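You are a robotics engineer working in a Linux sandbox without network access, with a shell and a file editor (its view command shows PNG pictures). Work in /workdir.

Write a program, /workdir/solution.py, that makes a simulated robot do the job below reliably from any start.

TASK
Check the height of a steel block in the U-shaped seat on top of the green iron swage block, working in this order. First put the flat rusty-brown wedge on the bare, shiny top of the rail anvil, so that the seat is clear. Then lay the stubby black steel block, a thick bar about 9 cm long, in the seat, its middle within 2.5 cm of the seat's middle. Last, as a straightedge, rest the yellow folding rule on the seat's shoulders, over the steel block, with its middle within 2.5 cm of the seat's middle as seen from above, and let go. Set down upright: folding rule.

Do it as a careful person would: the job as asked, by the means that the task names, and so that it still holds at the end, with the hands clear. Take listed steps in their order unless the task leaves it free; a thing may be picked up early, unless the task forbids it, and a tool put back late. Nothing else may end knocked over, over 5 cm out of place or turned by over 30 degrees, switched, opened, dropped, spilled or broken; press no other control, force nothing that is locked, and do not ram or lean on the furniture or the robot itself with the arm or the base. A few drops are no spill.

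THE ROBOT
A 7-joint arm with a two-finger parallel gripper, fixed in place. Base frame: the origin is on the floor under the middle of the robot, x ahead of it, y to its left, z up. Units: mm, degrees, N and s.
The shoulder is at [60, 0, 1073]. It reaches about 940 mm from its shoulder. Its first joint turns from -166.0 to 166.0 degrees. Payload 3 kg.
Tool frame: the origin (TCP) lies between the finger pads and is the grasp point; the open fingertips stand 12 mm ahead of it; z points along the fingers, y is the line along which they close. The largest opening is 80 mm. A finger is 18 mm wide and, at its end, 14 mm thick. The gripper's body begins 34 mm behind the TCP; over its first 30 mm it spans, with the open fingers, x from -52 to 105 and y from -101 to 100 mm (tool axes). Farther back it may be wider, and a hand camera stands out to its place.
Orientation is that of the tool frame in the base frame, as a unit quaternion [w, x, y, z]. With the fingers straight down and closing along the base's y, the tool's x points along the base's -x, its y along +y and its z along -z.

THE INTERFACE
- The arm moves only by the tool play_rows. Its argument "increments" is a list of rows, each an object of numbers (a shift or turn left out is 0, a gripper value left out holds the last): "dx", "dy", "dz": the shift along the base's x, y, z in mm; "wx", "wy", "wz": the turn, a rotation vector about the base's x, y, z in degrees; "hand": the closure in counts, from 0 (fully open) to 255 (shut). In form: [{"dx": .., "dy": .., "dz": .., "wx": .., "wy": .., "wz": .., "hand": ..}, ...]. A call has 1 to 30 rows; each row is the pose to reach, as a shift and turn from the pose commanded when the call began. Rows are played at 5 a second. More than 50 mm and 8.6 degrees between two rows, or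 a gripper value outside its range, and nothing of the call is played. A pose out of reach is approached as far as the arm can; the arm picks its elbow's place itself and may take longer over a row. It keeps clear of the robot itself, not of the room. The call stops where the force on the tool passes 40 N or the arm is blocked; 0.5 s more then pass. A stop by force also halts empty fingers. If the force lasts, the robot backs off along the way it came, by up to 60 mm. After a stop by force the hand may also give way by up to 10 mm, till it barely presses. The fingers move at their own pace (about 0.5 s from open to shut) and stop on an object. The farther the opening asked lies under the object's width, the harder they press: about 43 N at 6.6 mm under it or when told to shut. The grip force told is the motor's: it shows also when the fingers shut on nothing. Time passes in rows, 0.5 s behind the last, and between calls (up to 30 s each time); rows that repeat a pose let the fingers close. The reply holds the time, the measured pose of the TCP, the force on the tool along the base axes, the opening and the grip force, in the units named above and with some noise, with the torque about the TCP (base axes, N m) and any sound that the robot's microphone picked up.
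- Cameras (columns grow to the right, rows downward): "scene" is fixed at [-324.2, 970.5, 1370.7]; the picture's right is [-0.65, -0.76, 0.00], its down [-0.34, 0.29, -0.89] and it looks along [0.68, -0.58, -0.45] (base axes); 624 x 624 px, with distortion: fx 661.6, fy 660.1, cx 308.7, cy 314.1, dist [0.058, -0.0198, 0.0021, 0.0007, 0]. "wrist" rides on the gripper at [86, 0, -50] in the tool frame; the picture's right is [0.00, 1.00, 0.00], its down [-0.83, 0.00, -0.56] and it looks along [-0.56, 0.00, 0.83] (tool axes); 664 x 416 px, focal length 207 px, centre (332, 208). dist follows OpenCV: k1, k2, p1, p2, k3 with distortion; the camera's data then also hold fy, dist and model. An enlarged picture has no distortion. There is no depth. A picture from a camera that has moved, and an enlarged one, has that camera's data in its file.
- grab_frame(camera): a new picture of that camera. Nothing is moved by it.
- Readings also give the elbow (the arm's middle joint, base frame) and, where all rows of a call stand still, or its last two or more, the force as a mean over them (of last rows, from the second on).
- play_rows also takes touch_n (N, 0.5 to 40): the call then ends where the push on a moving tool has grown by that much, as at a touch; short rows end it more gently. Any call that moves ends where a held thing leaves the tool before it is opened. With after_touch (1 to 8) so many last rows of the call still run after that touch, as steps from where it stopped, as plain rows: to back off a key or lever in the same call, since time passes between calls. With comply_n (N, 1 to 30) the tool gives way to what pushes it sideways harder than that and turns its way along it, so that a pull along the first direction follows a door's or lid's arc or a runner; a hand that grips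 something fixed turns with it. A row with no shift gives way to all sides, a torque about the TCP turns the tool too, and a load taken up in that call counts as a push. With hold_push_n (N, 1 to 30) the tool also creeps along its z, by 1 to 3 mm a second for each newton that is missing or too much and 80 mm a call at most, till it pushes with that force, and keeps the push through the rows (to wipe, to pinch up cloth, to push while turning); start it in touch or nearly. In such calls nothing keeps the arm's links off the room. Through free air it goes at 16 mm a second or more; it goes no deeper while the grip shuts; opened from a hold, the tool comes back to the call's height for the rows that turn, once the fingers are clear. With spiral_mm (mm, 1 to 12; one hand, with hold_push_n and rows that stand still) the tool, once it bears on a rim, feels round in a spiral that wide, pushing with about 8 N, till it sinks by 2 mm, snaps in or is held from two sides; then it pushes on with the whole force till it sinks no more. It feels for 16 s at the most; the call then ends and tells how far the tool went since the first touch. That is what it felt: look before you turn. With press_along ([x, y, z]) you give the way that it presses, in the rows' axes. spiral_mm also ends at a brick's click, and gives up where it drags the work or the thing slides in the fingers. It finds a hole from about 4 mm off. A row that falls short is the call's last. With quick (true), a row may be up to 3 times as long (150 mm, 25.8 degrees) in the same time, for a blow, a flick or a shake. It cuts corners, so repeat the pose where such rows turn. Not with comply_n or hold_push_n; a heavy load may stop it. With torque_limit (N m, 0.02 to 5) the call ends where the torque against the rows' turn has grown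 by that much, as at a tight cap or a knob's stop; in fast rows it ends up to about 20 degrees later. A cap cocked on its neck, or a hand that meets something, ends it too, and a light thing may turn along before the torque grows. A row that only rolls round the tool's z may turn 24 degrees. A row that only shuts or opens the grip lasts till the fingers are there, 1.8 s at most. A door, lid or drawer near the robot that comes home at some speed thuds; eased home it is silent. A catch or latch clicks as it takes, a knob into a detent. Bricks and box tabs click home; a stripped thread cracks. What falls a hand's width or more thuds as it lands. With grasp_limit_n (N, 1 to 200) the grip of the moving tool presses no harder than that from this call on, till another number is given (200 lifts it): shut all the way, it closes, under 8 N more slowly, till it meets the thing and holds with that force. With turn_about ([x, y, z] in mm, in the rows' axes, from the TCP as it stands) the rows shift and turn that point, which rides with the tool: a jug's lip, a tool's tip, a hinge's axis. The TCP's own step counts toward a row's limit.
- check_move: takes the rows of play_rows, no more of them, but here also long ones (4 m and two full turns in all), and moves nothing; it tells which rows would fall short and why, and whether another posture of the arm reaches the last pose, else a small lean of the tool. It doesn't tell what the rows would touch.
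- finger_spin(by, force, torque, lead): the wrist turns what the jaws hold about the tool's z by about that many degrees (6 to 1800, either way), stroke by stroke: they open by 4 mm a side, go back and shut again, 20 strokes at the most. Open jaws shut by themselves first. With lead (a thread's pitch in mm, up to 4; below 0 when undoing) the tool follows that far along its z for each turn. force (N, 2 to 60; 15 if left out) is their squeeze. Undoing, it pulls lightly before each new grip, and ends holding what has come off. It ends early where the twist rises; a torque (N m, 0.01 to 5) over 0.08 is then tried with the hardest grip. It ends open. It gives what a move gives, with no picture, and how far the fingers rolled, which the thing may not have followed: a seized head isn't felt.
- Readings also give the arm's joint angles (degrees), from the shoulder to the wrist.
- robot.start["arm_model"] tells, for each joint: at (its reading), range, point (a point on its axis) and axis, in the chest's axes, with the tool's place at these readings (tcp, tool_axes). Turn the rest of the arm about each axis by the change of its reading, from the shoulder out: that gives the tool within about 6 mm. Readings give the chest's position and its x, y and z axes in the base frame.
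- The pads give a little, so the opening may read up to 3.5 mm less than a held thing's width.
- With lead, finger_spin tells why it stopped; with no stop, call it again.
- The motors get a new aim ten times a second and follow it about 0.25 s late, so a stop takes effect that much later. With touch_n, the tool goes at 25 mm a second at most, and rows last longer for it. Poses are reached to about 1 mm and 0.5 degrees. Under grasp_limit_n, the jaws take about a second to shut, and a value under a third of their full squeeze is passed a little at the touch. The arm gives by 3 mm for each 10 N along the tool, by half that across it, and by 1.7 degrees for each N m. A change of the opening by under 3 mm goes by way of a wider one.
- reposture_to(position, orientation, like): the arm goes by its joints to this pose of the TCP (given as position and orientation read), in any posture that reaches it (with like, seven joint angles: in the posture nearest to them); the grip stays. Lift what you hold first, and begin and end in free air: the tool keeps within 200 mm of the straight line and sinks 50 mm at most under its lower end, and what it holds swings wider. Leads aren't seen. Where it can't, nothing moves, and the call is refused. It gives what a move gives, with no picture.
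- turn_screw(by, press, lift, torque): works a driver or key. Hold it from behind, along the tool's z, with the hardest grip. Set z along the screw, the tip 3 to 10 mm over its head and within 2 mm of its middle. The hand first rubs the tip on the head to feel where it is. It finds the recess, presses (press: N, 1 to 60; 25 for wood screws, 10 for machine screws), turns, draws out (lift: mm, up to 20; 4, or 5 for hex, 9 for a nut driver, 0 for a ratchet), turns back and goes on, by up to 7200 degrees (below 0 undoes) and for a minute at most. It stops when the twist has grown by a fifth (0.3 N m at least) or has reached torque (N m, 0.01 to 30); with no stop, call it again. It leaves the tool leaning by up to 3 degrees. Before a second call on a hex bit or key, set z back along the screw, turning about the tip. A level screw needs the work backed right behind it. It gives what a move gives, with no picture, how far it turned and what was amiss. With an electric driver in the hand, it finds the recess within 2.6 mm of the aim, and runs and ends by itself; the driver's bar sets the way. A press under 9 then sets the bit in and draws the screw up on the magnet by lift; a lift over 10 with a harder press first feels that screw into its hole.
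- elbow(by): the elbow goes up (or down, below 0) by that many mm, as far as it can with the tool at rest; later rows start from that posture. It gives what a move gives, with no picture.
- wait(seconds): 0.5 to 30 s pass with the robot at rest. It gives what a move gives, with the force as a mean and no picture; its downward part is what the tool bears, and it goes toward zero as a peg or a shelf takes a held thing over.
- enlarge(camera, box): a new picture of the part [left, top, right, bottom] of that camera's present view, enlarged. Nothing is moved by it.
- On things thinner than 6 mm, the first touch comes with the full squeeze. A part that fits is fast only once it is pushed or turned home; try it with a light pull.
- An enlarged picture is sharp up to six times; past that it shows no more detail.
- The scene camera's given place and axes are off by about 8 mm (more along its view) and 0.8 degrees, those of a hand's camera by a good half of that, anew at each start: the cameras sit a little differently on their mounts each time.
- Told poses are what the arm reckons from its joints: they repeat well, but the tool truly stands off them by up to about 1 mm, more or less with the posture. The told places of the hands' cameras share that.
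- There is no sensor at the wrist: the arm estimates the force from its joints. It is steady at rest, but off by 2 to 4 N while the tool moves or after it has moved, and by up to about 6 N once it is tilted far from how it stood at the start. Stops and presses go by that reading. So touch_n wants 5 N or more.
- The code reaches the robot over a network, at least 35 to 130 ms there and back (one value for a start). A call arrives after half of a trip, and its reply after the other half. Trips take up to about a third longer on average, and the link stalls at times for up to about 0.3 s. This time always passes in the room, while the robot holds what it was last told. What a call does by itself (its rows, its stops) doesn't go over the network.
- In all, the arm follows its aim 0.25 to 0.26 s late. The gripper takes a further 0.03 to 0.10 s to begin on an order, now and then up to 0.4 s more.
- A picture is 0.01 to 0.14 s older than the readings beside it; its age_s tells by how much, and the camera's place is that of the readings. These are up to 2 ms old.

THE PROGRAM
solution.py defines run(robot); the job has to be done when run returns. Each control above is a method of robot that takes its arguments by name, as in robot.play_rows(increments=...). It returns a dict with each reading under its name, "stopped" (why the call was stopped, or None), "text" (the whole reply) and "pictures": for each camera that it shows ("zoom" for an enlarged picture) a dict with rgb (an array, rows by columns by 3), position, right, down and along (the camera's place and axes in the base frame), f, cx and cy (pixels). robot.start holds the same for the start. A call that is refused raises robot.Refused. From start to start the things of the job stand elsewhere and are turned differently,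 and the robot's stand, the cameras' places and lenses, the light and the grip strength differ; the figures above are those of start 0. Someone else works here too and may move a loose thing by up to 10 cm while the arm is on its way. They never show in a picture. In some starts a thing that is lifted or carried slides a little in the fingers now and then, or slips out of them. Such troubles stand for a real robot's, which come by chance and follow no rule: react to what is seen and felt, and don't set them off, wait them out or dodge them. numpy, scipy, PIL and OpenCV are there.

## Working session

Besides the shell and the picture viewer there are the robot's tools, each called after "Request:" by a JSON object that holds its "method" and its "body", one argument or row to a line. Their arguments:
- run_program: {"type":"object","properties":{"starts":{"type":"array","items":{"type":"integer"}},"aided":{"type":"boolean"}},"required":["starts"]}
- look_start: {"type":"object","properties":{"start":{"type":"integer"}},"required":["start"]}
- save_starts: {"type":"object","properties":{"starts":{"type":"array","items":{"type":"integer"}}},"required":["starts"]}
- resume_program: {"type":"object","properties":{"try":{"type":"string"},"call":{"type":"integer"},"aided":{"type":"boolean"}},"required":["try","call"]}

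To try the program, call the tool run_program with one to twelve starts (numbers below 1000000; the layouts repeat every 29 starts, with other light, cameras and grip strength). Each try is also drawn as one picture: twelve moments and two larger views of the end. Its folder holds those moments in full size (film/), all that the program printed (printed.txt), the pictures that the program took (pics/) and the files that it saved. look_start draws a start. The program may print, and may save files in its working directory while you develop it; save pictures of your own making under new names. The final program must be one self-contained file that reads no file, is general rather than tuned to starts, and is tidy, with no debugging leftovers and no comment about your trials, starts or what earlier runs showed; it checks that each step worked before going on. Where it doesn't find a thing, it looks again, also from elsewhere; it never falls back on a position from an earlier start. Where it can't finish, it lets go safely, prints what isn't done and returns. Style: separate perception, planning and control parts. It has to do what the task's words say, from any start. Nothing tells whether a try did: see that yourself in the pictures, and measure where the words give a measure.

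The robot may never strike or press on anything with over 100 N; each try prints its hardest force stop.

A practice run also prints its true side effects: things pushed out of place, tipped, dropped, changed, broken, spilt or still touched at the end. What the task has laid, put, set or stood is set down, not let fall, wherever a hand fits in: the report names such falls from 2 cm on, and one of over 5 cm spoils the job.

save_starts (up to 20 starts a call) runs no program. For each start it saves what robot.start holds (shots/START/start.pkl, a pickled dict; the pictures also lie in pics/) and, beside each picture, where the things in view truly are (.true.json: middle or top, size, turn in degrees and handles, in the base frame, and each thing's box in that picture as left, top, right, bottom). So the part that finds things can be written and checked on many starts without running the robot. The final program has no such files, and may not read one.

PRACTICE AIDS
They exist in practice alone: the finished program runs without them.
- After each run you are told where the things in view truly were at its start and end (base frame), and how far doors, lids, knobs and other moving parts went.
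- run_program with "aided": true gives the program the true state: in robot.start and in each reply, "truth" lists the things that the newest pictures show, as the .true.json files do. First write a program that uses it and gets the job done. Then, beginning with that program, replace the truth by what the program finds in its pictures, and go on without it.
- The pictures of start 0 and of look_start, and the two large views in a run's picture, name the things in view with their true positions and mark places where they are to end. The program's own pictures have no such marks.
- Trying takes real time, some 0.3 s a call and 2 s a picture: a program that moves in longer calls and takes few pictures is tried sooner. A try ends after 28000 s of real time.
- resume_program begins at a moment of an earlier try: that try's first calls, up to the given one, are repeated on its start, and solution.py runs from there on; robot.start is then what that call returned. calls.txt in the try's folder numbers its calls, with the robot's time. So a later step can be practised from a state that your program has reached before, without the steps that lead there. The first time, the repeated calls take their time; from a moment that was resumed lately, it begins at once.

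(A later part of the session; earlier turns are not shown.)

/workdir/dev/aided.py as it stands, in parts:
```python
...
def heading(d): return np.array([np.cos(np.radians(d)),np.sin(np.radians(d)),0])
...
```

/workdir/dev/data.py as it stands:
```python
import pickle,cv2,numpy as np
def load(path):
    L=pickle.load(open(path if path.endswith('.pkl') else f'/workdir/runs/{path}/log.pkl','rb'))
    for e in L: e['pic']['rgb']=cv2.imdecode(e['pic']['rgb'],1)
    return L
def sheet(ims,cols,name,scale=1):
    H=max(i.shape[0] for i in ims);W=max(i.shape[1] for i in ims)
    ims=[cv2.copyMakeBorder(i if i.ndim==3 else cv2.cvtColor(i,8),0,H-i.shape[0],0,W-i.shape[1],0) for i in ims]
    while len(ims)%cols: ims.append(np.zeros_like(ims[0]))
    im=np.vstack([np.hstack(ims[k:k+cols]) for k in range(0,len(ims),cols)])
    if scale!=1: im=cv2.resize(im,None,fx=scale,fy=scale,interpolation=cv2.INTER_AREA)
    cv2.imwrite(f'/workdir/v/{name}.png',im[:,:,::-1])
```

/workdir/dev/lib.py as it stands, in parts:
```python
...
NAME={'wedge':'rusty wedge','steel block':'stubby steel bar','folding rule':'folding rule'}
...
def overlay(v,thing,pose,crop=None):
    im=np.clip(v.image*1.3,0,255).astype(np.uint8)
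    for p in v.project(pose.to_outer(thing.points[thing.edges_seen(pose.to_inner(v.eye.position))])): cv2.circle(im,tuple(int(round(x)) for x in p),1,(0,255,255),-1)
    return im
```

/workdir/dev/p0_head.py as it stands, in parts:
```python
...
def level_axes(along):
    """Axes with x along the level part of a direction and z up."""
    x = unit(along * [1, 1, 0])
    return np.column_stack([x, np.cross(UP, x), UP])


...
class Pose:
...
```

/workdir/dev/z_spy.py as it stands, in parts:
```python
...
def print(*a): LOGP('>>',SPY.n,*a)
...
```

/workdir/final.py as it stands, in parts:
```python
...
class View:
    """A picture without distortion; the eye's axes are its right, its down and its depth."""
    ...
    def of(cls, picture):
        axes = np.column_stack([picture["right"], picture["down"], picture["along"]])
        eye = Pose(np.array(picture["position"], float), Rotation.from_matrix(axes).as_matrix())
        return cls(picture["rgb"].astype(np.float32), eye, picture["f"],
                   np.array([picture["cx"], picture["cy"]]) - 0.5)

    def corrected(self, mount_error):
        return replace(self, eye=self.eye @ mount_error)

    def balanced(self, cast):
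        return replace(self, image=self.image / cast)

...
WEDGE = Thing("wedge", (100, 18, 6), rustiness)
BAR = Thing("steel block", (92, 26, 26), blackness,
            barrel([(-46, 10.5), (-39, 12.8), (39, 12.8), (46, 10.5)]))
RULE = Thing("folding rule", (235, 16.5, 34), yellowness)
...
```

```bash
cd /workdir/dev; cat p3_control.py p4_job.py z_spy.py lib.py
```

```text
# ------------------------------------------------------------------------------------------
# Control
# ------------------------------------------------------------------------------------------

class Arm:
    """Moves the arm and the fingers and keeps their latest readings."""

    ROW_KEYS = ("dx", "dy", "dz", "wx", "wy", "wz")
    FULL_OPENING = 80

    def __init__(self, robot):
        self.robot = robot
        self.note(robot.start)

    def note(self, reply):
        axes = Rotation.from_quat(np.roll(reply["orientation"], -1)).as_matrix()
        self.pose = Pose(np.array(reply["position"], float), axes)
        self.joints = np.array(reply["joint angles"], float)
        self.opening, self.squeeze = reply["grip_width"], reply["grip_force"]
        self.stopped = reply.get("stopped")

    def follow(self, path, **options):
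        for first in range(0, len(path), 24):
            rows = [dict(zip(self.ROW_KEYS, self.pose.step_to(pose).tolist()))
                    for pose in path[first:first + 24]]
            self.note(self.robot.play_rows(increments=rows + rows[-1:] * 2, **options))
            if self.stopped:
                return

    def move(self, pose, pace=35, **options):
        self.follow(straight(self.pose, pose, pace), **options)

    def swing(self, pose, posture):
        """Goes by the joints to a pose in a given posture; False if the robot finds no way."""
        orientation = np.roll(Rotation.from_matrix(pose.axes).as_quat(), 1)
        try:
            self.note(self.robot.reposture_to(position=pose.position.tolist(),
                                              orientation=orientation.tolist(),
                                              like=posture.tolist()))
        except self.robot.Refused:
            return False
        return True

    def set_opening(self, opening):
        counts = int(np.clip(round(255 * (1 - opening / self.FULL_OPENING)), 0, 255))
        self.note(self.robot.play_rows(increments=[{"hand": counts}] * 3))


class HandCamera:
    """Takes pictures with the wrist camera, corrected for its mount and its colour cast."""

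    def __init__(self, robot, arm):
        self.robot, self.arm = robot, arm
        self.lens = View.of(robot.start["pictures"]["wrist"])
        self.mount = arm.pose.inverse() @ self.lens.eye
        self.error = Pose(np.zeros(3), np.eye(3))
        self.cast = np.ones(3, np.float32)

    def look(self, target=None, radius=None):
        """The whole view, or the part that shows a target with a radius round it."""
        size = np.array(self.lens.image.shape[1::-1])
        middle, half = size / 2, size / 2
        if target is not None:
            lens = replace(self.lens, eye=self.arm.pose @ self.mount)
            depth = max(lens.eye.to_inner(target)[2], 1)
            half = half * np.clip(lens.focal * radius / depth / half[1], 1 / 6, 1)
            middle = np.clip(lens.project(target), half, size - half)
        box = np.r_[middle - half, middle + half].round().astype(int).tolist()
        picture = self.robot.enlarge(camera="wrist", box=box)["pictures"]["zoom"]
        return View.of(picture).corrected(self.error).balanced(self.cast)


class Hand:
    """Takes the hand to look at things, to pick them up and to set them down."""

    HOVER = 70
    TOUCH = 7
    AROUND = [(0, 1), (0.8, 0), (0, -1), (-0.8, 0)]

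    def __init__(self, robot):
        self.arm = Arm(robot)
        self.camera = HandCamera(robot, self.arm)
        self.planner = Planner(robot.start, self.camera.mount)
        self.grip = None

    def move(self, pose, pace=35):
        """A straight move through free air."""
        self.arm.move(pose, pace)
        self.check_hold()
        if self.arm.stopped or np.linalg.norm(self.arm.pose.position - pose.position) > 12:
            raise Mishap(f"the arm stopped short ({self.arm.stopped})", None)

    def check_hold(self):
        if self.grip and not -5 < self.arm.opening - self.grip.width < 4:
            self.grip = None
            raise Mishap("it slipped out of the fingers", self.arm.pose.position)

    def rise(self, height=None, pace=35):
        height = height or self.planner.travel_height
        gate = self.planner.gate(self.arm.pose, self.arm.joints, height)
        pose = gate[0] if gate else self.arm.pose.shifted(UP * (height - self.arm.pose.position[2]))
        if pose is not self.arm.pose:
            self.move(pose, pace)

    def travel(self, ways):
        """Goes up and over to the first of some poses and postures that the robot can get to."""
        self.rise()
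        for pose, posture in ways[:6]:
            if self.arm.swing(pose, posture) or (
                    self.arm.swing(*self.planner.halfway(self.arm.joints, posture))
                    and self.arm.swing(pose, posture)):
                self.check_hold()
                return True
        return False

    def overlook(self, azimuths):
        views = []
        for azimuth in azimuths:
            if self.travel(self.planner.lookouts(azimuth, self.arm.joints)):
                self.arm.move(self.arm.pose)
                views.append(self.camera.look())
        return views

    def survey(self, target, radii, stops=AROUND, **wishes):
        """For each radius, views of a target from some stops round a place above it."""
        views = [[] for _ in radii]
        self.rise()
        if self.travel(self.planner.viewpoints(target, self.arm.joints, **wishes)):
            middle = self.arm.pose
            spread = np.clip((middle.position[2] - target[2]) / 4, 65, 100)
            for stop in stops:
                self.arm.move(middle.shifted(level_axes(middle.axes[:, 0])[:, :2] @ stop * spread))
                for series, radius in zip(views, radii):
                    series.append(self.camera.look(target, radius))
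        return views

    def calibrate(self, target):
        """Finds the error of the camera's mount from views with the hand turned three ways."""
        self.camera.error = Pose(np.zeros(3), np.eye(3))
        views, poses = [], []
        for lean in (0, 0, 40):
            views += self.survey(target, [170], self.AROUND[::2], leans=[lean], unlike=poses)[0]
            poses.append(self.arm.pose)
        views_around = self.survey(target, [170])[0]
        error = mount_error(views + views_around, target)
        if error is None:
            return None
        self.camera.error = error
        return [view.corrected(error) for view in views_around + views]

    def pick(self, thing, pose, goals, failed, surely_there):
        """Takes a thing, after a last look from close by whether it still lies there."""
        for grip, posture in self.planner.pickings(thing, pose, goals, self.arm.joints, failed):
            tool = pose @ grip.held.inverse()
            hover = tool.shifted(-self.HOVER * tool.axes[:, 2])
            postures = self.planner.track(posture, straight(tool, hover, 35))
            gate = postures is not None and self.planner.gate(hover, postures[-1],
                                                              self.planner.travel_height)
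            if gate and self.travel([gate]):
                break
        else:
            raise Trouble(f"the hand can't get at the {thing.name}")
        self.arm.set_opening(grip.opening)
        self.move(hover)
        view = self.camera.look(pose.position, thing.size[0])
        seen = fit_outline([view], thing, pose, (10, 10, 0.2, 0.1, 0.1, 5))
        if agreement([view], thing, seen) > 0.42 and np.abs(pose.step_to(seen)).max() < 8:
            tool = seen @ grip.held.inverse()
        elif not surely_there:
            raise Mishap("it no longer lies where it was seen", pose.position)
        self.move(tool.shifted(-30 * tool.axes[:, 2]), 20)
        self.arm.move(tool, 5, touch_n=self.TOUCH)
        if np.linalg.norm(self.arm.pose.position - tool.position) < 4:
            self.arm.set_opening(grip.width - 9)
            if -5 < self.arm.opening - grip.width < 4:
                self.grip = replace(grip, held=self.arm.pose.inverse() @ tool @ grip.held)
                return
            self.arm.set_opening(grip.opening)
        failed.append(tool)
        self.arm.move(hover, 15)
        raise Mishap("the fingers didn't get hold of it", pose.position)

    def carry(self, thing, goals, height):
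        """Brings the held thing to a height and over one of its goals; gives the tool's goal."""
        self.move(self.arm.pose.shifted(UP * 30), 10)
        self.rise(height, 30)
        placings = self.planner.placings(self.grip, goals, self.arm.joints)
        way = self.planner.carrying(self.arm.pose, self.arm.joints, placings, height)
        if way:
            self.move(way[0], 30)
            return way[1]
        for _, tool, posture in placings[:10]:
            gate = self.planner.gate(tool, posture, self.planner.travel_height + 50)
            if gate and self.travel([gate]):
                return tool
        raise Trouble(f"the arm can't bring the {thing.name} to its place")

    def set_down(self, thing, tool):
        """Lowers the held thing, allowing for how it has slid, till it bears, and lets go."""
        self.move(tool.shifted(UP * 45), 25)
        view = self.camera.look()
        held = pose_in_hand(view, thing, self.arm.pose, self.grip.held)
        self.note_held = held
        for force in (self.TOUCH, 2 * self.TOUCH):
            self.arm.move(tool.shifted(-UP * 12), 3, touch_n=force)
            self.check_hold()
            if self.arm.pose.position[2] < tool.position[2] + 5:
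                break
        self.let_go()

    def let_go(self):
        grip, self.grip = self.grip, None
        self.arm.set_opening(grip.opening)
        self.arm.move(self.arm.pose.shifted(-self.HOVER * self.arm.pose.axes[:, 2]), 15)


# ------------------------------------------------------------------------------------------
# The job
# ------------------------------------------------------------------------------------------

class Job:
    STEPS = {WEDGE: "the wedge on the rail anvil", BAR: "the steel block in the seat",
             RULE: "the folding rule upright on the shoulders"}
    ATTEMPTS = 20
    CONVINCING = 0.44

    def __init__(self, robot):
        self.robot = robot
        self.hand = Hand(robot)
        self.planner = self.hand.planner
        self.workplace = None
        self.hints = {}
        self.done = []

    def run(self):
        self.explore()
        for thing in self.STEPS:
            self.transfer(thing)
            self.done.append(thing)

    def explore(self):
        """Finds the block, the rail's bare top, the bench and where to look for the things."""
        hand, shoulder = self.hand, self.planner.kinematics.shoulder
        scene = View.of(self.robot.enlarge(camera="scene", box=[0, 0, 624, 624])["pictures"]["zoom"])
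        views, tried = [scene.balanced(colour_cast([scene]))], []
        for azimuths in ((-50, 5, 60), (100, 30, -25, -95)):
            self.planner.travel_height = self.robot.start["position"][2]
            more = hand.overlook(azimuths)
            if len(views) == 1 and more:
                hand.camera.cast = colour_cast(more)
                more = [view.balanced(hand.camera.cast) for view in more]
            views += more
            for place in coloured_places(views, greenness, shoulder, 55)[:2]:
                if self.measure_workplace(place):
                    yellow = coloured_places(views, yellowness, shoulder, 60)
                    self.hints[RULE] = yellow[0] if yellow else self.hints[BAR]
                    self.hints[WEDGE] = self.workplace.seat
                    return
        raise Trouble("the swage block on its rail wasn't found")

    def measure_workplace(self, place):
        place = place + UP * 40
        self.planner.travel_height = max(place[2] + 270, 1150)
        views = self.hand.calibrate(place)
        block = views and find_block(views[:4], place)
        block = block and aligned_on_holes(block, views)
        if not block:
            return False
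        workplace = Workplace(block)
        self.planner.travel_height = workplace.top + 135
        beside = block.pose.to_outer([215, 0, Block.SOLE])
        close, wide = self.hand.survey(beside, [120, 330])
        points = surface_points(wide, beside, 900, 3, beside[2] + np.arange(-300, 0, 3.0))
        workplace.anvil = bare_rail_middle(close, block)
        workplace.bench = bench_height(points, beside[2] - 40)
        if workplace.anvil is None or workplace.bench is None:
            return False
        on_bench = points[np.abs(points[:, 2] - workplace.bench) < 4]
        side = np.sign(np.median(block.pose.to_inner(on_bench)[:, 1]))
        self.hints[BAR] = block.pose.to_outer([0, side * 220, workplace.bench - workplace.seat[2]])
        self.workplace, self.planner.solids = workplace, workplace.solids()
        return True

    def inspect(self, thing, place, guesses=()):
        """The thing's pose if a close look shows it near a place, else None."""
        workplace, radius = self.workplace, thing.size[0] / 2 + 60
        low = place[2] < workplace.bench + 80
        views, *wide = self.hand.survey(place, [radius, 330] if low else [radius])
        if not views:
            return None
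        levels = [level for level in workplace.levels() if abs(level - place[2]) < 70]
        pose, score = locate(views, thing,
                             [*guesses, *likely_poses(views, thing, place, 100, levels)])
        if score < self.CONVINCING:
            return None
        if wide:
            heights = np.arange(workplace.bench - 30, workplace.top + 60, 3.0)
            self.planner.clutter = [workplace.clutter(surface_points(wide[0], place, 700, 3, heights))]
        return workplace.settled(thing, pose)

    def find(self, thing, hint, wide_first):
        """Looks for a thing at a place and then farther and farther round it."""
        pose = None if wide_first else self.inspect(thing, hint)
        stations = self.planner.stations(np.r_[hint[:2], self.workplace.bench])
        refuted = []
        for station in stations:
            if pose:
                break
            views, = self.hand.survey(station, [300])
            guesses = views and likely_poses(views, thing, station, 300, self.workplace.levels(), 10)
            for _ in range(2):
                guesses = [guess for guess in guesses
                           if all(np.linalg.norm(guess.position - place) > 40 for place in refuted)]
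                if pose or not guesses:
                    break
                guess, score = locate(views, thing, guesses)
                if score < 0.33:
                    break
                pose = self.inspect(thing, guess.position, [guess])
                refuted.append(guess.position)
        if not pose:
            raise Trouble(f"the {thing.name} wasn't found")
        return pose

    def transfer(self, thing):
        """Brings a thing to its place and sees that it lies there."""
        workplace, hand = self.workplace, self.hand
        goals, failed = workplace.goals(thing), []
        pose, last = self.find(thing, self.hints[thing], thing is not WEDGE), None
        for _ in range(self.ATTEMPTS):
            try:
                surely_there = last is not None and np.abs(last.step_to(pose)[:3]).max() < 5
                last = pose
                hand.pick(thing, pose, goals, failed, surely_there)
                tool = hand.carry(thing, goals, workplace.top + (45 if thing is WEDGE else 85))
                hand.set_down(thing, tool)
            except Mishap as mishap:
                print(f"The {thing.name}: {mishap}; trying again.")
                place = pose.position if mishap.place is None else mishap.place
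                hand.arm.set_opening(Arm.FULL_OPENING / 2)
                pose = self.find(thing, workplace.ground_under(place), False)
                continue
            goal = workplace.goal(thing)
            pose = (self.inspect(thing, goal.position, [goal])
                    or self.find(thing, goal.position, True))
            if workplace.is_in_place(thing, pose):
                return
        raise Trouble(f"the {thing.name} doesn't stay in its place")


def run(robot):
    job = Job(robot)
    try:
        job.run()
    except (Trouble, Mishap, robot.Refused) as trouble:
        print(f"Stopped: {trouble}.")
    job.hand.rise()
    left = [text for thing, text in Job.STEPS.items() if thing not in job.done]
    print("Not done: " + "; ".join(left) + "." if left else "Done.")


# ---- dev overlay
import pickle, builtins, time, traceback
def LOGP(*a): builtins.print(*a,file=open("log.txt","a"))
np.set_printoptions(suppress=True,precision=1,linewidth=200)
NAME={'wedge':'rusty wedge','steel block':'stubby steel bar','folding rule':'folding rule'}
class Spy:
    def __init__(s,r): s.r=r; s.start=r.start; s.Refused=r.Refused; s.T={}; s.LOG=[]; s.tag=''; s.upd(r.start); s.n=0; s.t=0
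    def upd(s,o):
        t=o.get('truth',[]); t=t['things'] if isinstance(t,dict) else t
        s.T.update({x['name']:x for x in t})
    def __getattr__(s,n):
        def f(**k):
            try: o=getattr(s.r,n)(**k)
            except s.Refused as e: LOGP('  REFUSED',n,str(e)[:150],k.get('position'),np.round(k.get('like',[]))); raise
            s.upd(o); s.n+=1; s.t=o.get('time_s',s.t)
            if n=='enlarge':
                P=dict(o['pictures']['zoom']); P['rgb']=cv2.imencode('.png',P['rgb'])[1]; a=s.job.hand.arm; c=s.job.hand.camera
                s.LOG.append(dict(tag=s.tag,n=s.n,pic=P,tool=(a.pose.position,a.pose.axes),truth=dict(s.T),width=a.opening,err=(c.error.position,c.error.axes),cast=c.cast))
            else:
                heard=[l for l in o['text'].split('\n') if 'heard' in l]
                if o.get('stopped') or heard: LOGP('  stop',s.n,s.t,s.tag,str(o['stopped'])[:40],np.array(o['position']),'F',o['force'],'w',o['grip_width'],*heard)
            return o
        return f
def perr(thing,pose):
    t=SPY.T.get(NAME[thing.name])
    if not t or pose is None: return ''
    F=Pose(np.array(t['centre']),level_axes(heading(t['yaw'])))
    return 'err',np.r_[F.to_inner(pose.position),(bearing(pose.axes[:,0])-t['yaw']+90)%180-90,np.degrees(np.arcsin(pose.axes[2,:2]))],'tilt',t['tilt']
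def local(p): 
    w=SPY.job.workplace; return w.block.pose.to_inner(p).round() if w else p
def wrap(owner,name,after=None,tag=None):
    f=globals()[name] if owner is None else getattr(owner,name)
    def g(*a,**k):
        old=SPY.tag
        if tag: SPY.tag=tag(*a)
        n=SPY.n
        try: r=f(*a,**k)
        finally: SPY.tag=old
        if after: LOGP(n,SPY.n,int(SPY.t),name,*after(r,*a))
        return r
    if owner is None: globals()[name]=g
    else: setattr(owner,name,g)
wrap(None,'locate',lambda r,v,t,g:(t.name,'%.2f'%r[1],local(r[0].position),*perr(t,r[0])))
wrap(None,'pose_in_hand',lambda r,v,t,tool,held:(t.name,*(('slide',held.step_to(r),*perr(t,tool@r),'%.2f'%agreement([v],t,tool@r)) if r else ('unclear',))))
wrap(Job,'measure_workplace',lambda r,j,p:(r,)+((j.workplace.seat,j.workplace.bench,local(j.workplace.anvil),j.hand.camera.error.position) if r else ()),lambda *a:'workplace')
wrap(Job,'inspect',None,lambda j,t,*a:'inspect:'+t.name)
wrap(Job,'find',None,lambda j,t,*a:'find:'+t.name)
wrap(Hand,'overlook',None,lambda *a:'sweep')
wrap(Hand,'pick',lambda r,h,t,*a:(t.name,'held',h.grip.held.position,'lean',int(np.degrees(np.arccos(min(1,-h.arm.pose.axes[2,2])))),'open',h.grip.opening,'w',h.arm.opening,h.arm.squeeze,'q',h.arm.joints.round().astype(int),'room',h.planner.kinematics.clearance(h.arm.joints[None],h.planner.solids[:3]+h.planner.clutter).round()),lambda h,t,*a:'pick:'+t.name)
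wrap(Hand,'carry',lambda r,h,t,*a:(local(r.position),'q',h.arm.joints.round().astype(int)),lambda h,t,*a:'carry:'+t.name)
wrap(Hand,'set_down',None,lambda h,t,*a:'set:'+t.name)
_fo=fit_outline
def fit_outline(views,thing,pose,freedom,*a):
    r=_fo(views,thing,pose,freedom,*a)
    if SPY.tag.startswith('pick'): LOGP('  hover',thing.name,'%.2f'%agreement(views,thing,r),pose.step_to(r),*perr(thing,r))
    return r
_ji=Job.__init__
def _init(s,r): _ji(s,r); SPY.job=s
Job.__init__=_init
_run=run
def print(*a): LOGP('>>',SPY.n,*a)
def run(robot):
    global SPY
    SPY=Spy(robot)
    try: _run(SPY)
    except Exception: LOGP(traceback.format_exc())
    pickle.dump(SPY.LOG,open('log.pkl','wb'))
    h=SPY.job.hand
    try:
        a=h.arm; a.move(Pose(a.pose.position+UP*80,downward_axes(a.pose.axes[:,0])@turn(Y*-55)))
    except Exception: pass
import sys,glob,time,pickle,os
sys.path.insert(0,'/workdir/dev')
from data import *
exec(''.join(open(f).read() for f in sorted(glob.glob('/workdir/dev/p[012]*.py'))))
np.set_printoptions(suppress=True,precision=1,linewidth=170)
RUNS=['005_start4','005_start14']+['008_start%d'%s for s in (31,32,35,38,40,41,44,46,47,48)]
def seat_truth(L):
    T=L[-1]['truth']; return Pose(np.array(T['swage groove']['top']),level_axes(heading(T['swage groove']['yaw'])))
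def views(L,tag,err=None):
    V=[View.of(e['pic']) for e in L if e['tag']==tag]
    return [v.corrected(err) for v in V] if err is not None else V
def truth(L,tag): return [e for e in L if e['tag']==tag][-1]['truth']
def mount(r):
    p,a=pickle.load(open('/workdir/dev/mounts.pkl','rb'))[r]; return Pose(p*[1,1,0],a)
def draw_points(P,S,size,cell,lo,hi):
    q=S.to_inner(P); n=int(size/cell); im=np.zeros((n,n,3),np.uint8)
    c=cv2.applyColorMap(np.clip((P[:,2]-lo)/(hi-lo)*255,0,255).astype(np.uint8)[:,None],cv2.COLORMAP_TURBO)[:,0,::-1]
    u=(q[:,0]/cell+n/2).astype(int); v=(-q[:,1]/cell+n/2).astype(int); ok=(u>=0)&(u<n-1)&(v>=0)&(v<n-1)
    for a in (0,1):
        for b in (0,1): im[v[ok]+a,u[ok]+b]=c[ok]
    return im
OLD=RUNS
RUNS=['011_start%d'%s for s in (58, 60, 61, 62, 64, 65, 67, 68, 70, 72, 73, 75)]
def mount(r):
    p,a=pickle.load(open('/workdir/dev/mounts.pkl','rb'))[r]; return Pose(p,a)
def cast_of(L): return colour_cast(views(L,'sweep') or views(L,'sweep:raw'))
def bviews(L,tag,e):
    c=cast_of(L); return [v.balanced(c) for v in views(L,tag,e)]
NAME={'wedge':'rusty wedge','steel block':'stubby steel bar','folding rule':'folding rule'}
def perr(pose,t):
    F=Pose(np.array(t['centre']),level_axes(heading(t['yaw'])))
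    return np.r_[F.to_inner(pose.position),(bearing(pose.axes[:,0])-t['yaw']+90)%180-90,np.degrees(np.arcsin(pose.axes[2,:2]))]
def overlay(v,thing,pose,crop=None):
    im=np.clip(v.image*1.3,0,255).astype(np.uint8)
    for p in v.project(pose.to_outer(thing.points[thing.edges_seen(pose.to_inner(v.eye.position))])): cv2.circle(im,tuple(int(round(x)) for x in p),1,(0,255,255),-1)
    return im
```

```bash
cd /workdir; ls runs runs/012_start32 runs/012_start32/film; cat dev/data.py; cat runs/012_start32/log.txt | cut -c1-220
```

```text
runs:
002_start1
003_start3
004_start0
004_start1
004_start11
004_start14
004_start15
004_start16
004_start2
004_start4
004_start5
004_start9
005_start14
005_start4
006_start4
007_start4
008_start29
008_start31
008_start32
008_start34
008_start35
008_start38
008_start40
008_start41
008_start44
008_start46
008_start47
008_start48
009_start46
010_start46
011_start58
011_start60
011_start61
011_start62
011_start64
011_start65
011_start67
011_start68
011_start70
011_start72
011_start73
011_start75
012_start32
012_start4
012_start46

runs/012_start32:
calls.txt
film
film.png
log.pkl
log.txt
pics
printed.txt
solution.py

runs/012_start32/film:
00_0s.png
01_22s.png
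02_47s.png
03_69s.png
04_93s.png
05_118s.png
06_150s.png
07_197s.png
08_245s.png
09_304s.png
10_375s.png
11_443s.png
import pickle,cv2,numpy as np
def load(path):
    L=pickle.load(open(path if path.endswith('.pkl') else f'/workdir/runs/{path}/log.pkl','rb'))
    for e in L: e['pic']['rgb']=cv2.imdecode(e['pic']['rgb'],1)
    return L
def sheet(ims,cols,name,scale=1):
    H=max(i.shape[0] for i in ims);W=max(i.shape[1] for i in ims)
    ims=[cv2.copyMakeBorder(i if i.ndim==3 else cv2.cvtColor(i,8),0,H-i.shape[0],0,W-i.shape[1],0) for i in ims]
    while len(ims)%cols: ims.append(np.zeros_like(ims[0]))
    im=np.vstack([np.hstack(ims[k:k+cols]) for k in range(0,len(ims),cols)])
    if scale!=1: im=cv2.resize(im,None,fx=scale,fy=scale,interpolation=cv2.INTER_AREA)
    cv2.imwrite(f'/workdir/v/{name}.png',im[:,:,::-1])
10 47 54 measure_workplace True [ 409.4 -346.2  985.2] 704.9776072165703 [ 219.    0. -140.] [ 2.4 -0.4 17. ]
56 56 65 locate wedge 0.65 [ 1. -0. 34.] err [-0.4 -0.3  0.5 -0.1 -0.   0. ] tilt 2
  hover wedge 0.52 [-0.5 -0.7 -0.  -0.   0.   0.3] err [-1.3 -0.5  0.5  0.2 -0.   0. ] tilt 2
56 63 77 pick wedge held [ 4.3 -0.2  8.7] lean 0 open 32.0 w 16.6 15.6 q [-44  -6   0 133   0  54 -89] room [46.]
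  stop 65 81.8 carry:wedge stopped in row 9: the held thing left th [ 614.4 -338.7 1058.9] F [0.5, 2.5, -2.2] w 9.0 heard: thud
>> 65 The wedge: it slipped out of the fingers; trying again.
76 76 93 locate wedge 0.56 [ 139.   -2. -135.] err [ 0.6 -0.4  2.8 -1.4 -0.   0. ] tilt 178
  hover wedge 0.32 [ 0.6  0.1  0.  -0.  -0.   1.7] err [ 0.6 -1.1  2.8  0.3 -0.   0. ] tilt 178
>> 80 The wedge: it no longer lies where it was seen; trying again.
91 91 115 locate wedge 0.56 [ 139.   -2. -137.] err [ 0.7 -0.5  1.5 -1.1 -0.   0. ] tilt 178
  hover wedge 0.61 [ 0.3 -0.4  0.  -0.  -0.   0.8] err [ 0.2 -0.7  1.6 -0.3 -0.   0. ] tilt 178
91 98 127 pick wedge held [35.8 -0.3 14.9] lean 9 open 32.0 w 16.0 16.3 q [-39  33   0 104   8  52  34] room [14.]
98 101 135 carry [ 257.    0. -118.] q [-35  34  10  70 -10  85 -27]
103 103 137 pose_in_hand wedge slide [  0.4   0.1   9.3   0.  -10.   -0.1] err [  2.7   0.1  -2.9   0.2 -10.    0.2] tilt 171 0.49
  stop 104 142.4 set:wedge stopped in row 21: the force on the tool [ 666.3 -336.1  858.6] F [1.4, -0.4, 0.7] w 16.0
116 116 156 locate wedge 0.68 [ 219.    2. -134.] err [-0.5 -1.2  4.1  1.3  0.   0. ] tilt 178
125 125 167 locate steel block 0.70 [  19. -237. -265.] err [ 1.1  0.5  2.3 -0.   0.  -0. ] tilt 0
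138 138 179 locate steel block 0.72 [  18. -237. -264.] err [ 1.   0.6  3.6 -0.1  0.  -0. ] tilt 0
  hover steel block 0.00 [ 0.8  0.5 -0.  -0.   0.   1. ] err [ 53.6 -77.3  -0.2  -9.1   0.   -0. ] tilt 0
>> 142 The steel block: it no longer lies where it was seen; trying again.
157 157 204 locate steel block 0.76 [ -74. -232. -266.] err [ 0.8  0.1  1.3  0.4  0.  -0. ] tilt 0
  hover steel block 0.51 [ 3.   4.8  0.   0.  -0.   0.1] err [ 6.5  0.4 -0.2  0.5  0.  -0. ] tilt 0
157 164 219 pick steel block held [-27.9   0.1   1.1] lean 0 open 48.0 w 24.6 20.5 q [ -78   52   13   97  -19   33 -110] room [41.]
  stop 166 224.3 carry:steel block stopped in row 14: the held thing left t [ 330.8 -598.4 1101. ] F [0.4, 0.0, -0.7] w 16.6 heard: thud, thud
>> 166 The steel block: it slipped out of the fingers; trying again.
181 181 236 locate steel block 0.41 [-102. -310. -265.] err [ 0.6 -0.8  2.4  1.5 -0.   0. ] tilt 90
190 190 246 locate steel block 0.59 [-101. -310. -266.] err [ 1.  -1.1  1.5 -0.  -0.   0. ] tilt 90
203 203 258 locate steel block 0.61 [-102. -310. -265.] err [ 0.5 -0.9  2.5  0.4  0.  -0. ] tilt 90
  hover steel block 0.46 [ 0.3 -0.3  0.   0.  -0.   0.1] err [ 0.3 -1.3 -0.2  0.5  0.  -0. ] tilt 90
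203 210 272 pick steel block held [27.9  0.2  1.4] lean 0 open 48.0 w 25.9 19.5 q [ -67   54    0   90    0   36 -147] room [51.]
  stop 211 274.7 carry:steel block stopped in row 6: the held thing left th [ 323.9 -633.   749.1] F [-0.8, 1.8, -1.2] w 16.6
>> 211 The steel block: it slipped out of the fingers; trying again.
226 226 289 locate steel block 0.57 [-100. -310. -266.] err [ 1.1 -1.5  1.7  0.6  0.  -0. ] tilt 90
  hover steel block 0.45 [-0.5 -0.4  0.   0.  -0.  -0.6] err [ 0.7 -1.  -0.2 -0.   0.  -0. ] tilt 90
226 233 304 pick steel block held [28.1  0.5  0.9] lean 0 open 48.0 w 25.9 19.9 q [ -67   55    0   89    0   36 -147] room [51.]
233 236 312 carry [ 0. 40. 14.] q [ -51  -16    9  131    2   65 -135]
238 238 314 pose_in_hand steel block unclear
  stop 239 318.7 set:steel block stopped in row 18: the force on the tool [ 408.  -306.   998.4] F [-0.1, -0.4, -2.7] w 25.9
251 251 332 locate steel block 0.62 [ 1. 12. 16.] err [ 0.8 -0.9  4.3 -0.3 -0.  -0. ] tilt 93
260 260 345 locate folding rule 0.70 [-234. -472. -264.] err [ 1.  -0.4 -0.8 -0.1 -0.  -0. ] tilt 0
273 273 362 locate folding rule 0.62 [-235. -472. -263.] err [ 1.  -0.2 -0.  -0.  -0.  -0. ] tilt 0
  hover folding rule 0.54 [-0.3 -0.5  0.   0.  -0.  -0.1] err [ 0.5 -0.3 -0.  -0.1 -0.  -0. ] tilt 0
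273 280 378 pick folding rule held [46.2 -0.3 21.2] lean 20 open 42.5 w 17.0 18.7 q [ -74   76   -2   49  -21   46 -106] room [83.]
280 283 388 carry [48.  0. 51.] q [-45   4   9 107 -13  84 -34]
285 285 389 pose_in_hand folding rule unclear
  stop 286 393.7 set:folding rule stopped in row 17: the force on the tool [ 457.4 -344.4 1037. ] F [-0.7, 0.3, 0.7] w 17.0
298 298 406 locate folding rule 0.37 [-51.   0.  46.] err [-46.1  -0.1  -0.6  -0.2   0.   -0. ] tilt 2
307 307 420 locate folding rule 0.72 [-3.  0. 46.] err [ 1.5 -0.2 -1.3 -0.3  0.   0. ] tilt 2
316 316 435 locate folding rule 0.54 [-1.  0. 47.] err [ 3.2 -0.2 -0.2 -0.3  0.1 -0. ] tilt 2
>> 316 Done.
```

View /workdir/start0/pics/000_scene.png

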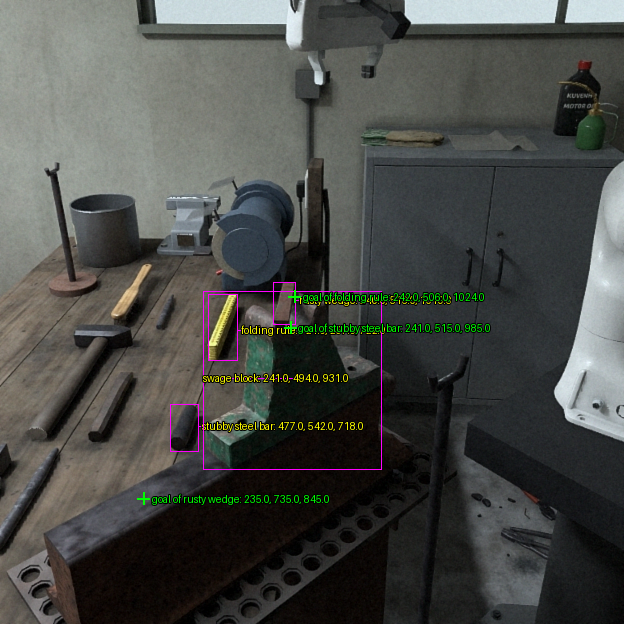

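View /workdir/runs/012_start32/film.png

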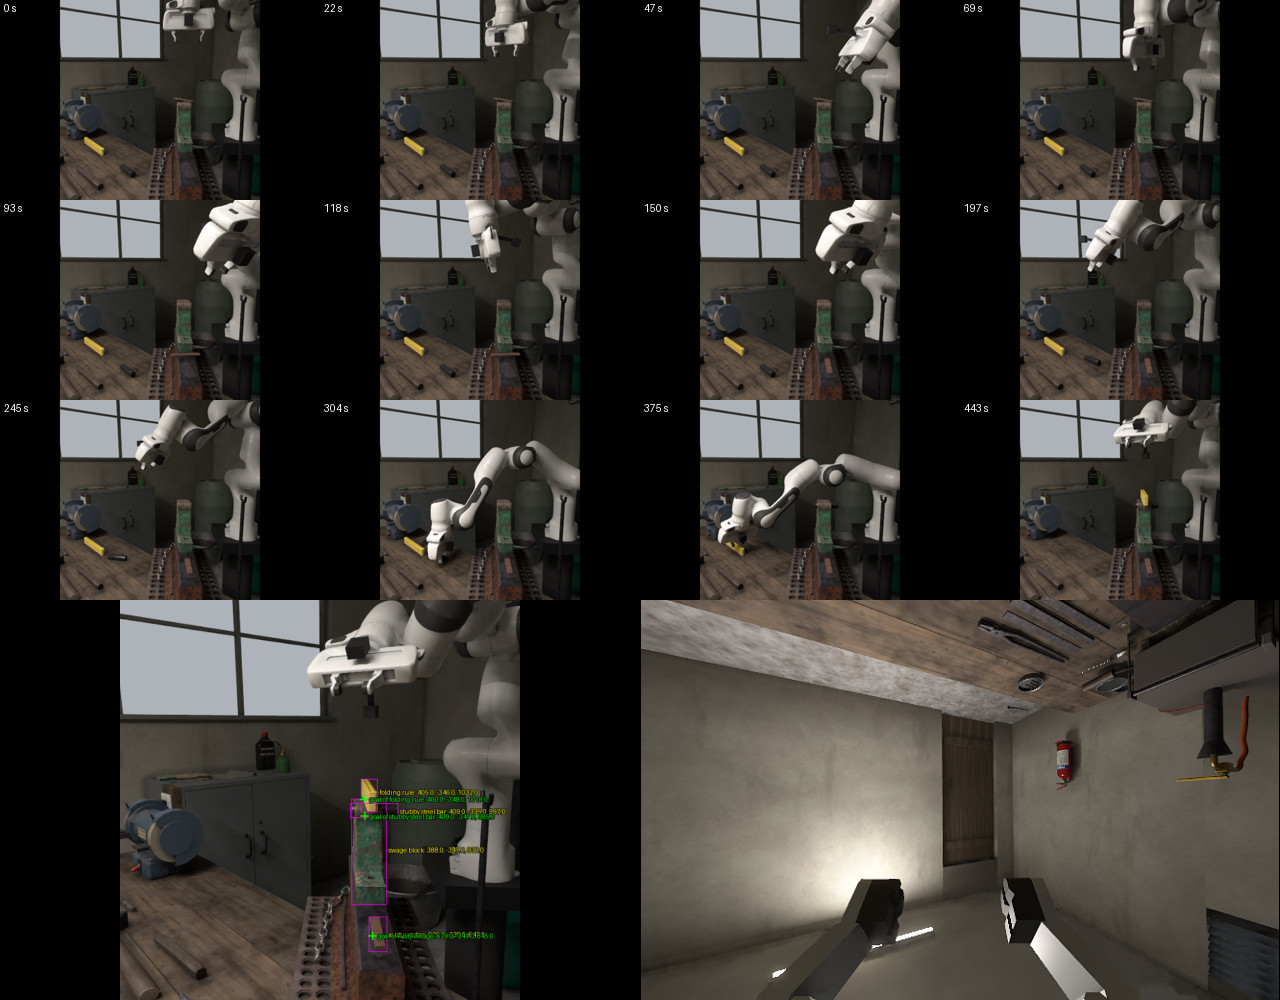

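```bash
cd /workdir; cat runs/012_start46/log.txt | cut -c1-220; cat runs/012_start4/log.txt | cut -c1-200; python3 - <<'E'
import pickle
L=pickle.load(open('/workdir/runs/012_start4/log.pkl','rb'))
for k,v in L[-1]['truth'].items(): print(k,v)
E
```

```text
10 47 54 measure_workplace True [310.9 444.2 984.1] 705.9427473387518 [ 219.    0. -139.] [-3.5 -0.2  1.4]
56 56 63 locate wedge 0.67 [ 1. -1. 36.] err [-0.3 -0.3  0.7 -0.2 -0.  -0. ] tilt 2
  hover wedge 0.67 [ 0.9  0.2 -0.  -0.  -0.   0.5] err [-0.8 -1.   0.7  0.2 -0.  -0. ] tilt 2
56 63 77 pick wedge held [ 0.1 -0.1  7.4] lean 0 open 32.0 w 16.2 30.3 q [ 56  -3   4 129   0  54 -75] room [47.]
63 65 83 carry [ 218.   -0. -124.] q [  59   30   15   78   -8   73 -198]
67 67 86 pose_in_hand wedge slide [-3.6  0.1  3.9  0.  -2.2  0.2] err [ 2.5 -0.1 -3.  -0.2  2.2  0.1] tilt 3 0.71
  stop 68 91.0 set:wedge stopped in row 20: the force on the tool [304.  663.  857.3] F [-0.2, -1.1, 1.0] w 16.2
80 80 105 locate wedge 0.66 [ 218.    0. -133.] err [ 0.6 -0.8  2.2  0.6  0.   0. ] tilt 0
89 89 117 locate steel block 0.74 [  19. -236. -265.] err [ 0.5  0.6  1.1 -0.3  0.  -0. ] tilt 0
102 102 128 locate steel block 0.73 [  19. -236. -264.] err [ 0.5  0.6  2.5 -0.1  0.   0. ] tilt 0
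  hover steel block 0.40 [-1.9  3.1  0.   0.   0.  -0.1] err [ 4.1 -0.2  0.8 -0.2  0.   0. ] tilt 0
>> 106 The steel block: it no longer lies where it was seen; trying again.
121 121 152 locate steel block 0.74 [  19. -236. -262.] err [ 0.7  0.7  4.2 -0.2  0.   0. ] tilt 0
  hover steel block 0.44 [-1.2  2.5  0.   0.   0.  -0.1] err [ 3.3 -0.2  0.8 -0.3  0.   0. ] tilt 0
121 128 166 pick steel block held [-27.4   0.2   1. ] lean 0 open 48.0 w 24.5 41.9 q [ 16  60  30  89 -40  42 -71] room [54.]
  stop 130 171.5 carry:steel block stopped in row 14: the held thing left t [ 564.1  453.4 1099.6] F [0.3, 0.3, 0.3] w 22.6 heard: thud
>> 130 The steel block: the arm stopped short (stopped in row 14: the held thing left the tool; the commanded pose is now the measured one); trying again.
>> 132 Stopped: it slipped out of the fingers.
>> 132 Not done: the steel block in the seat; the folding rule upright on the shoulders.
10 47 56 measure_workplace True [310.5 443.8 985.2] 704.8023374860062 [ 218.   -0. -140.] [ 6.3  1.  -6.8]
56 56 65 locate wedge 0.66 [ 1. -0. 35.] err [ 0.3  0.1  0.9  0.1 -0.   0. ] tilt 2
  hover wedge 0.61 [ 0.5 -0.7 -0.  -0.  -0.   0.2] err [-0.6  0.3  0.9  0.4 -0.   0. ] tilt 2
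56 63 79 pick wedge held [0.1 0.2 8.5] lean 0 open 32.0 w 16.3 19.9 q [ 57  -3   3 129   0  54 -75] room [46.]
63 65 85 carry [ 218.    0. -123.] q [  59   30   14   79   -7   72 -198]
67 67 88 pose_in_hand wedge slide [-4.8 -0.2  4.1 -0.  -5.4 -0. ] err [ 1.8 -1.8 -1.2  0.3  5.5 -0.2] tilt 3 0.66
  stop 68 92.8 set:wedge stopped in row 19: the force on the tool [303.  661.1 859.9] F [-1.0, -0.1, 0.4] w 16.3
80 80 107 locate wedge 0.67 [ 215.    0. -133.] err [ 0.8 -1.   3.4  1.   0.   0. ] tilt 0
89 89 117 locate steel block 0.76 [  20. -237. -265.] err [ 0.9  0.1  2.2 -0.   0.  -0. ] tilt 0
102 102 128 locate steel block 0.76 [  20. -237. -264.] err [ 0.8  0.4  3.3 -0.1  0.  -0. ] tilt 0
  hover steel block 0.54 [-4.2  5.3  0.   0.   0.   0.3] err [ 7.5 -0.3 -0.4  0.2  0.  -0. ] tilt 0
102 109 143 pick steel block held [-28.1  -0.7   1.3] lean 0 open 48.0 w 24.6 25.7 q [ 16  60  30  90 -40  41 -71] room [52.]
109 112 151 carry [ -1. -40.  14.] q [  -6   -9   61  119    9   66 -132]
114 114 153 pose_in_hand steel block unclear
  stop 115 157.5 set:steel block stopped in row 18: the force on the tool [351.1 445.  999.5] F [-2.1, 1.9, -3.0] w 24.6
127 127 171 locate steel block 0.62 [  1. -19.  16.] err [ 1.7  0.6  4.2 -0.2 -0.  -0. ] tilt 2
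136 136 182 locate folding rule 0.76 [-232. -473. -263.] err [ 2.1 -0.4 -0.3 -0.2 -0.  -0. ] tilt 0
149 149 196 locate folding rule 0.67 [-232. -473. -264.] err [ 1.5 -0.6 -0.3 -0.1 -0.  -0. ] tilt 0
  hover folding rule 0.26 [0.  0.2 0.  0.  0.  0. ] err [ 1.6 -0.8 -0.2 -0.  -0.  -0. ] tilt 0
>> 153 The folding rule: it no longer lies where it was seen; trying again.
168 168 222 locate folding rule 0.73 [-232. -474. -264.] err [ 1.4 -0.8 -0.9 -0.1 -0.   0. ] tilt 0
  hover folding rule 0.29 [ 0.4 -0.3  0.  -0.  -0.  -0. ] err [ 0.9 -0.8 -0.2 -0.1 -0.   0. ] tilt 0
168 175 236 pick folding rule held [0.1 0.4 4.3] lean 0 open 42.5 w 16.8 24.6 q [18 70 -1 58  1 52 62] room [77.]
175 178 247 carry [-3. -0. 51.] q [ 36  -9  23 124   4  65 -34]
180 180 248 pose_in_hand folding rule unclear
  stop 181 252.5 set:folding rule stopped in row 18: the force on the tool [ 311.7  440.9 1036.7] F [-2.4, 0.3, -0.3] w 17.0
193 193 265 locate folding rule 0.45 [-4.  1. 44.] err [-0.1 -2.9 -2.4  0.5 -0.  -0. ] tilt 2
>> 193 Done.
rusty wedge {'name': 'rusty wedge', 'centre': [304.0, 659.0, 849.0], 'size': [101.0, 18.0, 8.0], 'yaw': -89.0, 'tilt': 0, 'foot_top_z': [845.0, 853.0]}
anvil face {'name': 'anvil face', 'top': [306.0, 665.0, 845.0], 'size': [170.0, 56.0], 'yaw': 92.0}
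stubby steel bar {'name': 'stubby steel bar', 'centre': [331.0, 446.0, 997.0], 'size': [92.0, 26.0, 26.0], 'yaw': -178.0, 'tilt': 2, 'foot_top_z': [984.0, 1011.0]}
swage groove {'name': 'swage groove', 'top': [311.0, 445.0, 985.0], 'size': [36.0, 52.0], 'yaw': 92.0}
folding rule {'name': 'folding rule', 'centre': [313.0, 440.0, 1032.0], 'size': [235.0, 17.0, 34.0], 'yaw': -88.0, 'tilt': 2, 'foot_top_z': [1011.0, 1052.0]}
swage block {'name': 'swage block', 'centre': [312.0, 424.0, 930.0], 'size': [268.0, 53.0, 171.0], 'yaw': 92.0, 'tilt': 0, 'foot_top_z': [845.0, 1016.0]}
chain link {'name': 'chain link', 'centre': [404.0, 438.0, 724.0], 'moves': 'turns', 'axis': [0.0, 0.04, 1.0], 'pivot': [402.0, 424.0, 725.0], 'now': 2.0, 'shut_open': [0.0, 80.0]}
round hot punch {'name': 'round hot punch', 'centre': [561.0, 716.0, 713.0], 'size': [200.0, 16.0, 16.0], 'yaw': 136.0, 'tilt': 0, 'foot_top_z': [705.0, 721.0]}
wide-jaw tong half {'name': 'wide-jaw tong half', 'centre': [547.0, 816.0, 718.0], 'size': [320.0, 38.0, 35.0], 'yaw': 135.0, 'tilt': 2, 'foot_top_z': [695.0, 741.0]}
hand fuller {'name': 'hand fuller', 'centre': [690.0, 527.0, 716.0], 'size': [190.0, 25.0, 23.0], 'yaw': 138.0, 'tilt': 0, 'foot_top_z': [705.0, 728.0]}
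grinding wheel {'name': 'grinding wheel', 'centre': [955.0, 21.0, 840.0], 'moves': 'turns', 'axis': [-0.71, 0.71, 0.0], 'pivot': [955.0, 21.0, 840.0], 'now': 0.0, 'shut_open': [0.0, 360.0]}
unhardened centre punch {'name': 'unhardened centre punch', 'centre': [951.0, 272.0, 712.0], 'size': [160.0, 14.0, 14.0], 'yaw': 139.0, 'tilt': 0, 'foot_top_z': [705.0, 719.0]}
wire brush {'name': 'wire brush', 'centre': [1047.0, 297.0, 725.0], 'size': [266.0, 30.0, 40.0], 'yaw': 137.0, 'tilt': 0, 'foot_top_z': [705.0, 745.0], 'handles': [[1102.0, 245.0, 738.0]]}
grinder switch {'name': 'grinder switch', 'centre': [1013.0, 80.0, 732.0], 'moves': 'turns', 'axis': [0.71, -0.71, 0.0], 'pivot': [1005.0, 71.0, 737.0], 'now': -25.0, 'shut_open': [-25.0, 25.0]}
forging hammer {'name': 'forging hammer', 'centre': [801.0, 540.0, 722.0], 'size': [330.0, 110.0, 40.0], 'yaw': 135.0, 'tilt': 1, 'foot_top_z': [699.0, 746.0]}
```

```bash
cd /workdir; grep -n "hand\|grasp_limit" dev/aided.py dev/collect.py dev/armdev.py | cut -c1-200 | head -20; head -c 1500 runs/012_start46/calls.txt; echo; sed -n 56,70p runs/012_start46/calls.txt | cut -c1-200; sed -n 120,132p runs/012_start46/calls.txt | cut -c1-200
cat > /tmp/a.py <<'E'
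exec(open('/workdir/dev/lib.py').read())
ims=[]
for r in ['012_start4','012_start46','012_start32']:
    L=load(r)
    for e in L:
        if e['tag'].startswith('pick'):
            th={t.name:t for t in (WEDGE,BAR,RULE)}[e['tag'][5:]]
            v=View.of(e['pic']).corrected(Pose(*e['err'])).balanced(e['cast'])
            t=e['truth'][NAME[th.name]]
            if len(ims)<12: ims.append(overlay(v,th,Pose(np.array(t['centre']),level_axes(heading(t['yaw'])))))
print(len(ims),ims[0].shape)
sheet(ims,3,'a',0.7)
E
python3 /tmp/a.py
```

```text
dev/aided.py:77:    def go(s,p,R=None,step=40,hand=None,tag='',**k):
dev/aided.py:85:            if hand is not None:
dev/aided.py:86:                for r in rows: r['hand']=hand
dev/aided.py:94:    def grip(s,hand,**k):
dev/aided.py:95:        s.take(s.r.play_rows(increments=[{'hand':hand}]*3,**k)); s.say('grip')
dev/aided.py:144:            a.go(pose[0]+UP*60,pose[1],hand=counts(opening),tag='pre')
dev/collect.py:10:    def go(s,pose,step=40,hand=None,tag='',**k):
dev/collect.py:17:            if hand is not None:
dev/collect.py:18:                for r in rows: r['hand']=hand
dev/collect.py:25:    def grip(s,hand,**k):
dev/collect.py:26:        s.take(s.r.play_rows(increments=[{'hand':hand}]*3,**k)); s.say('grip')
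dev/collect.py:106:            a.go(pose.shifted(UP*60),hand=counts(opening),tag='pre')
dev/armdev.py:10:    def go(s,pose,step=40,hand=None,tag='',**k):
dev/armdev.py:17:            if hand is not None:
dev/armdev.py:18:                for r in rows: r['hand']=hand
dev/armdev.py:25:    def grip(s,hand,**k):
dev/armdev.py:26:        s.take(s.r.play_rows(increments=[{'hand':hand}]*3,**k)); s.say('grip')
1 0.1 s enlarge
2 3.5 s reposture_to
3 4.6 s play_rows
4 4.7 s enlarge
5 7.2 s reposture_to
6 8.3 s play_rows
7 8.4 s enlarge
8 10.7 s reposture_to
9 11.9 s play_rows
10 11.9 s enlarge
11 13.2 s reposture_to
12 14.6 s play_rows
13 14.7 s enlarge
14 16.5 s play_rows
15 16.5 s enlarge
16 20.0 s reposture_to
17 21.3 s play_rows
18 21.4 s enlarge
19 23.2 s play_rows
20 23.2 s enlarge
21 28.2 s reposture_to
22 29.6 s play_rows
23 29.7 s enlarge
24 31.5 s play_rows
25 31.5 s enlarge
26 32.8 s reposture_to
27 34.1 s play_rows
28 34.2 s enlarge
29 35.8 s play_rows
30 35.9 s enlarge
31 37.5 s play_rows
32 37.5 s enlarge
33 39.1 s play_rows
34 39.2 s enlarge
35 47.4 s reposture_to
36 48.9 s play_rows
37 49.0 s enlarge
38 49.1 s enlarge
39 50.7 s play_rows
40 50.7 s enlarge
41 50.8 s enlarge
42 52.4 s play_rows
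43 52.5 s enlarge
44 52.5 s enlarge
45 54.1 s play_rows
46 54.2 s enlarge
47 54.3 s enlarge
48 56.9 s reposture_to
49 58.3 s play_rows
50 58.3 s enlarge
51 59.9 s play_rows
52 60.0 s enlarge
53 61.6 s play_rows
54 61.6 s enlarge
55 63.2 s play_rows
56 63.3 s enlarge
57 68.9 s reposture_to
58 70.5 s play_rows
59 71.8 s play_rows
60 71.9 s enlarge
61 73.5 s play_rows
62 75.7 s play_rows
63 77.1 s play_rows
64 78.8 s play_rows
65 83.9 s play_rows
66 86.3 s play_rows
67 86.3 s enlarge
68 91.0 s play_rows
69 92.4 s play_rows
70 94.4 s play_rows
71 96.7 s play_rows
72 99.0 s reposture_to
73 100.6 s play_rows
74 100.7 s enlarge
75 102.3 s play_rows
76 102.3 s enlarge
77 103.9 s play_row
56 63.3 s enlarge
57 68.9 s reposture_to
58 70.5 s play_rows
59 71.8 s play_rows
60 71.9 s enlarge
61 73.5 s play_rows
62 75.7 s play_rows
63 77.1 s play_rows
64 78.8 s play_rows
65 83.9 s play_rows
66 86.3 s play_rows
67 86.3 s enlarge
68 91.0 s play_rows
69 92.4 s play_rows
70 94.4 s play_rows
120 152.8 s enlarge
121 152.9 s enlarge
122 156.7 s reposture_to
123 158.0 s play_rows
124 161.2 s play_rows
125 161.3 s enlarge
126 162.9 s play_rows
127 165.0 s play_rows
128 166.4 s play_rows
129 168.2 s play_rows
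130 171.5 s play_rows
131 172.7 s play_rows
132 174.1 s play_rows
12 (416, 664, 3)
```

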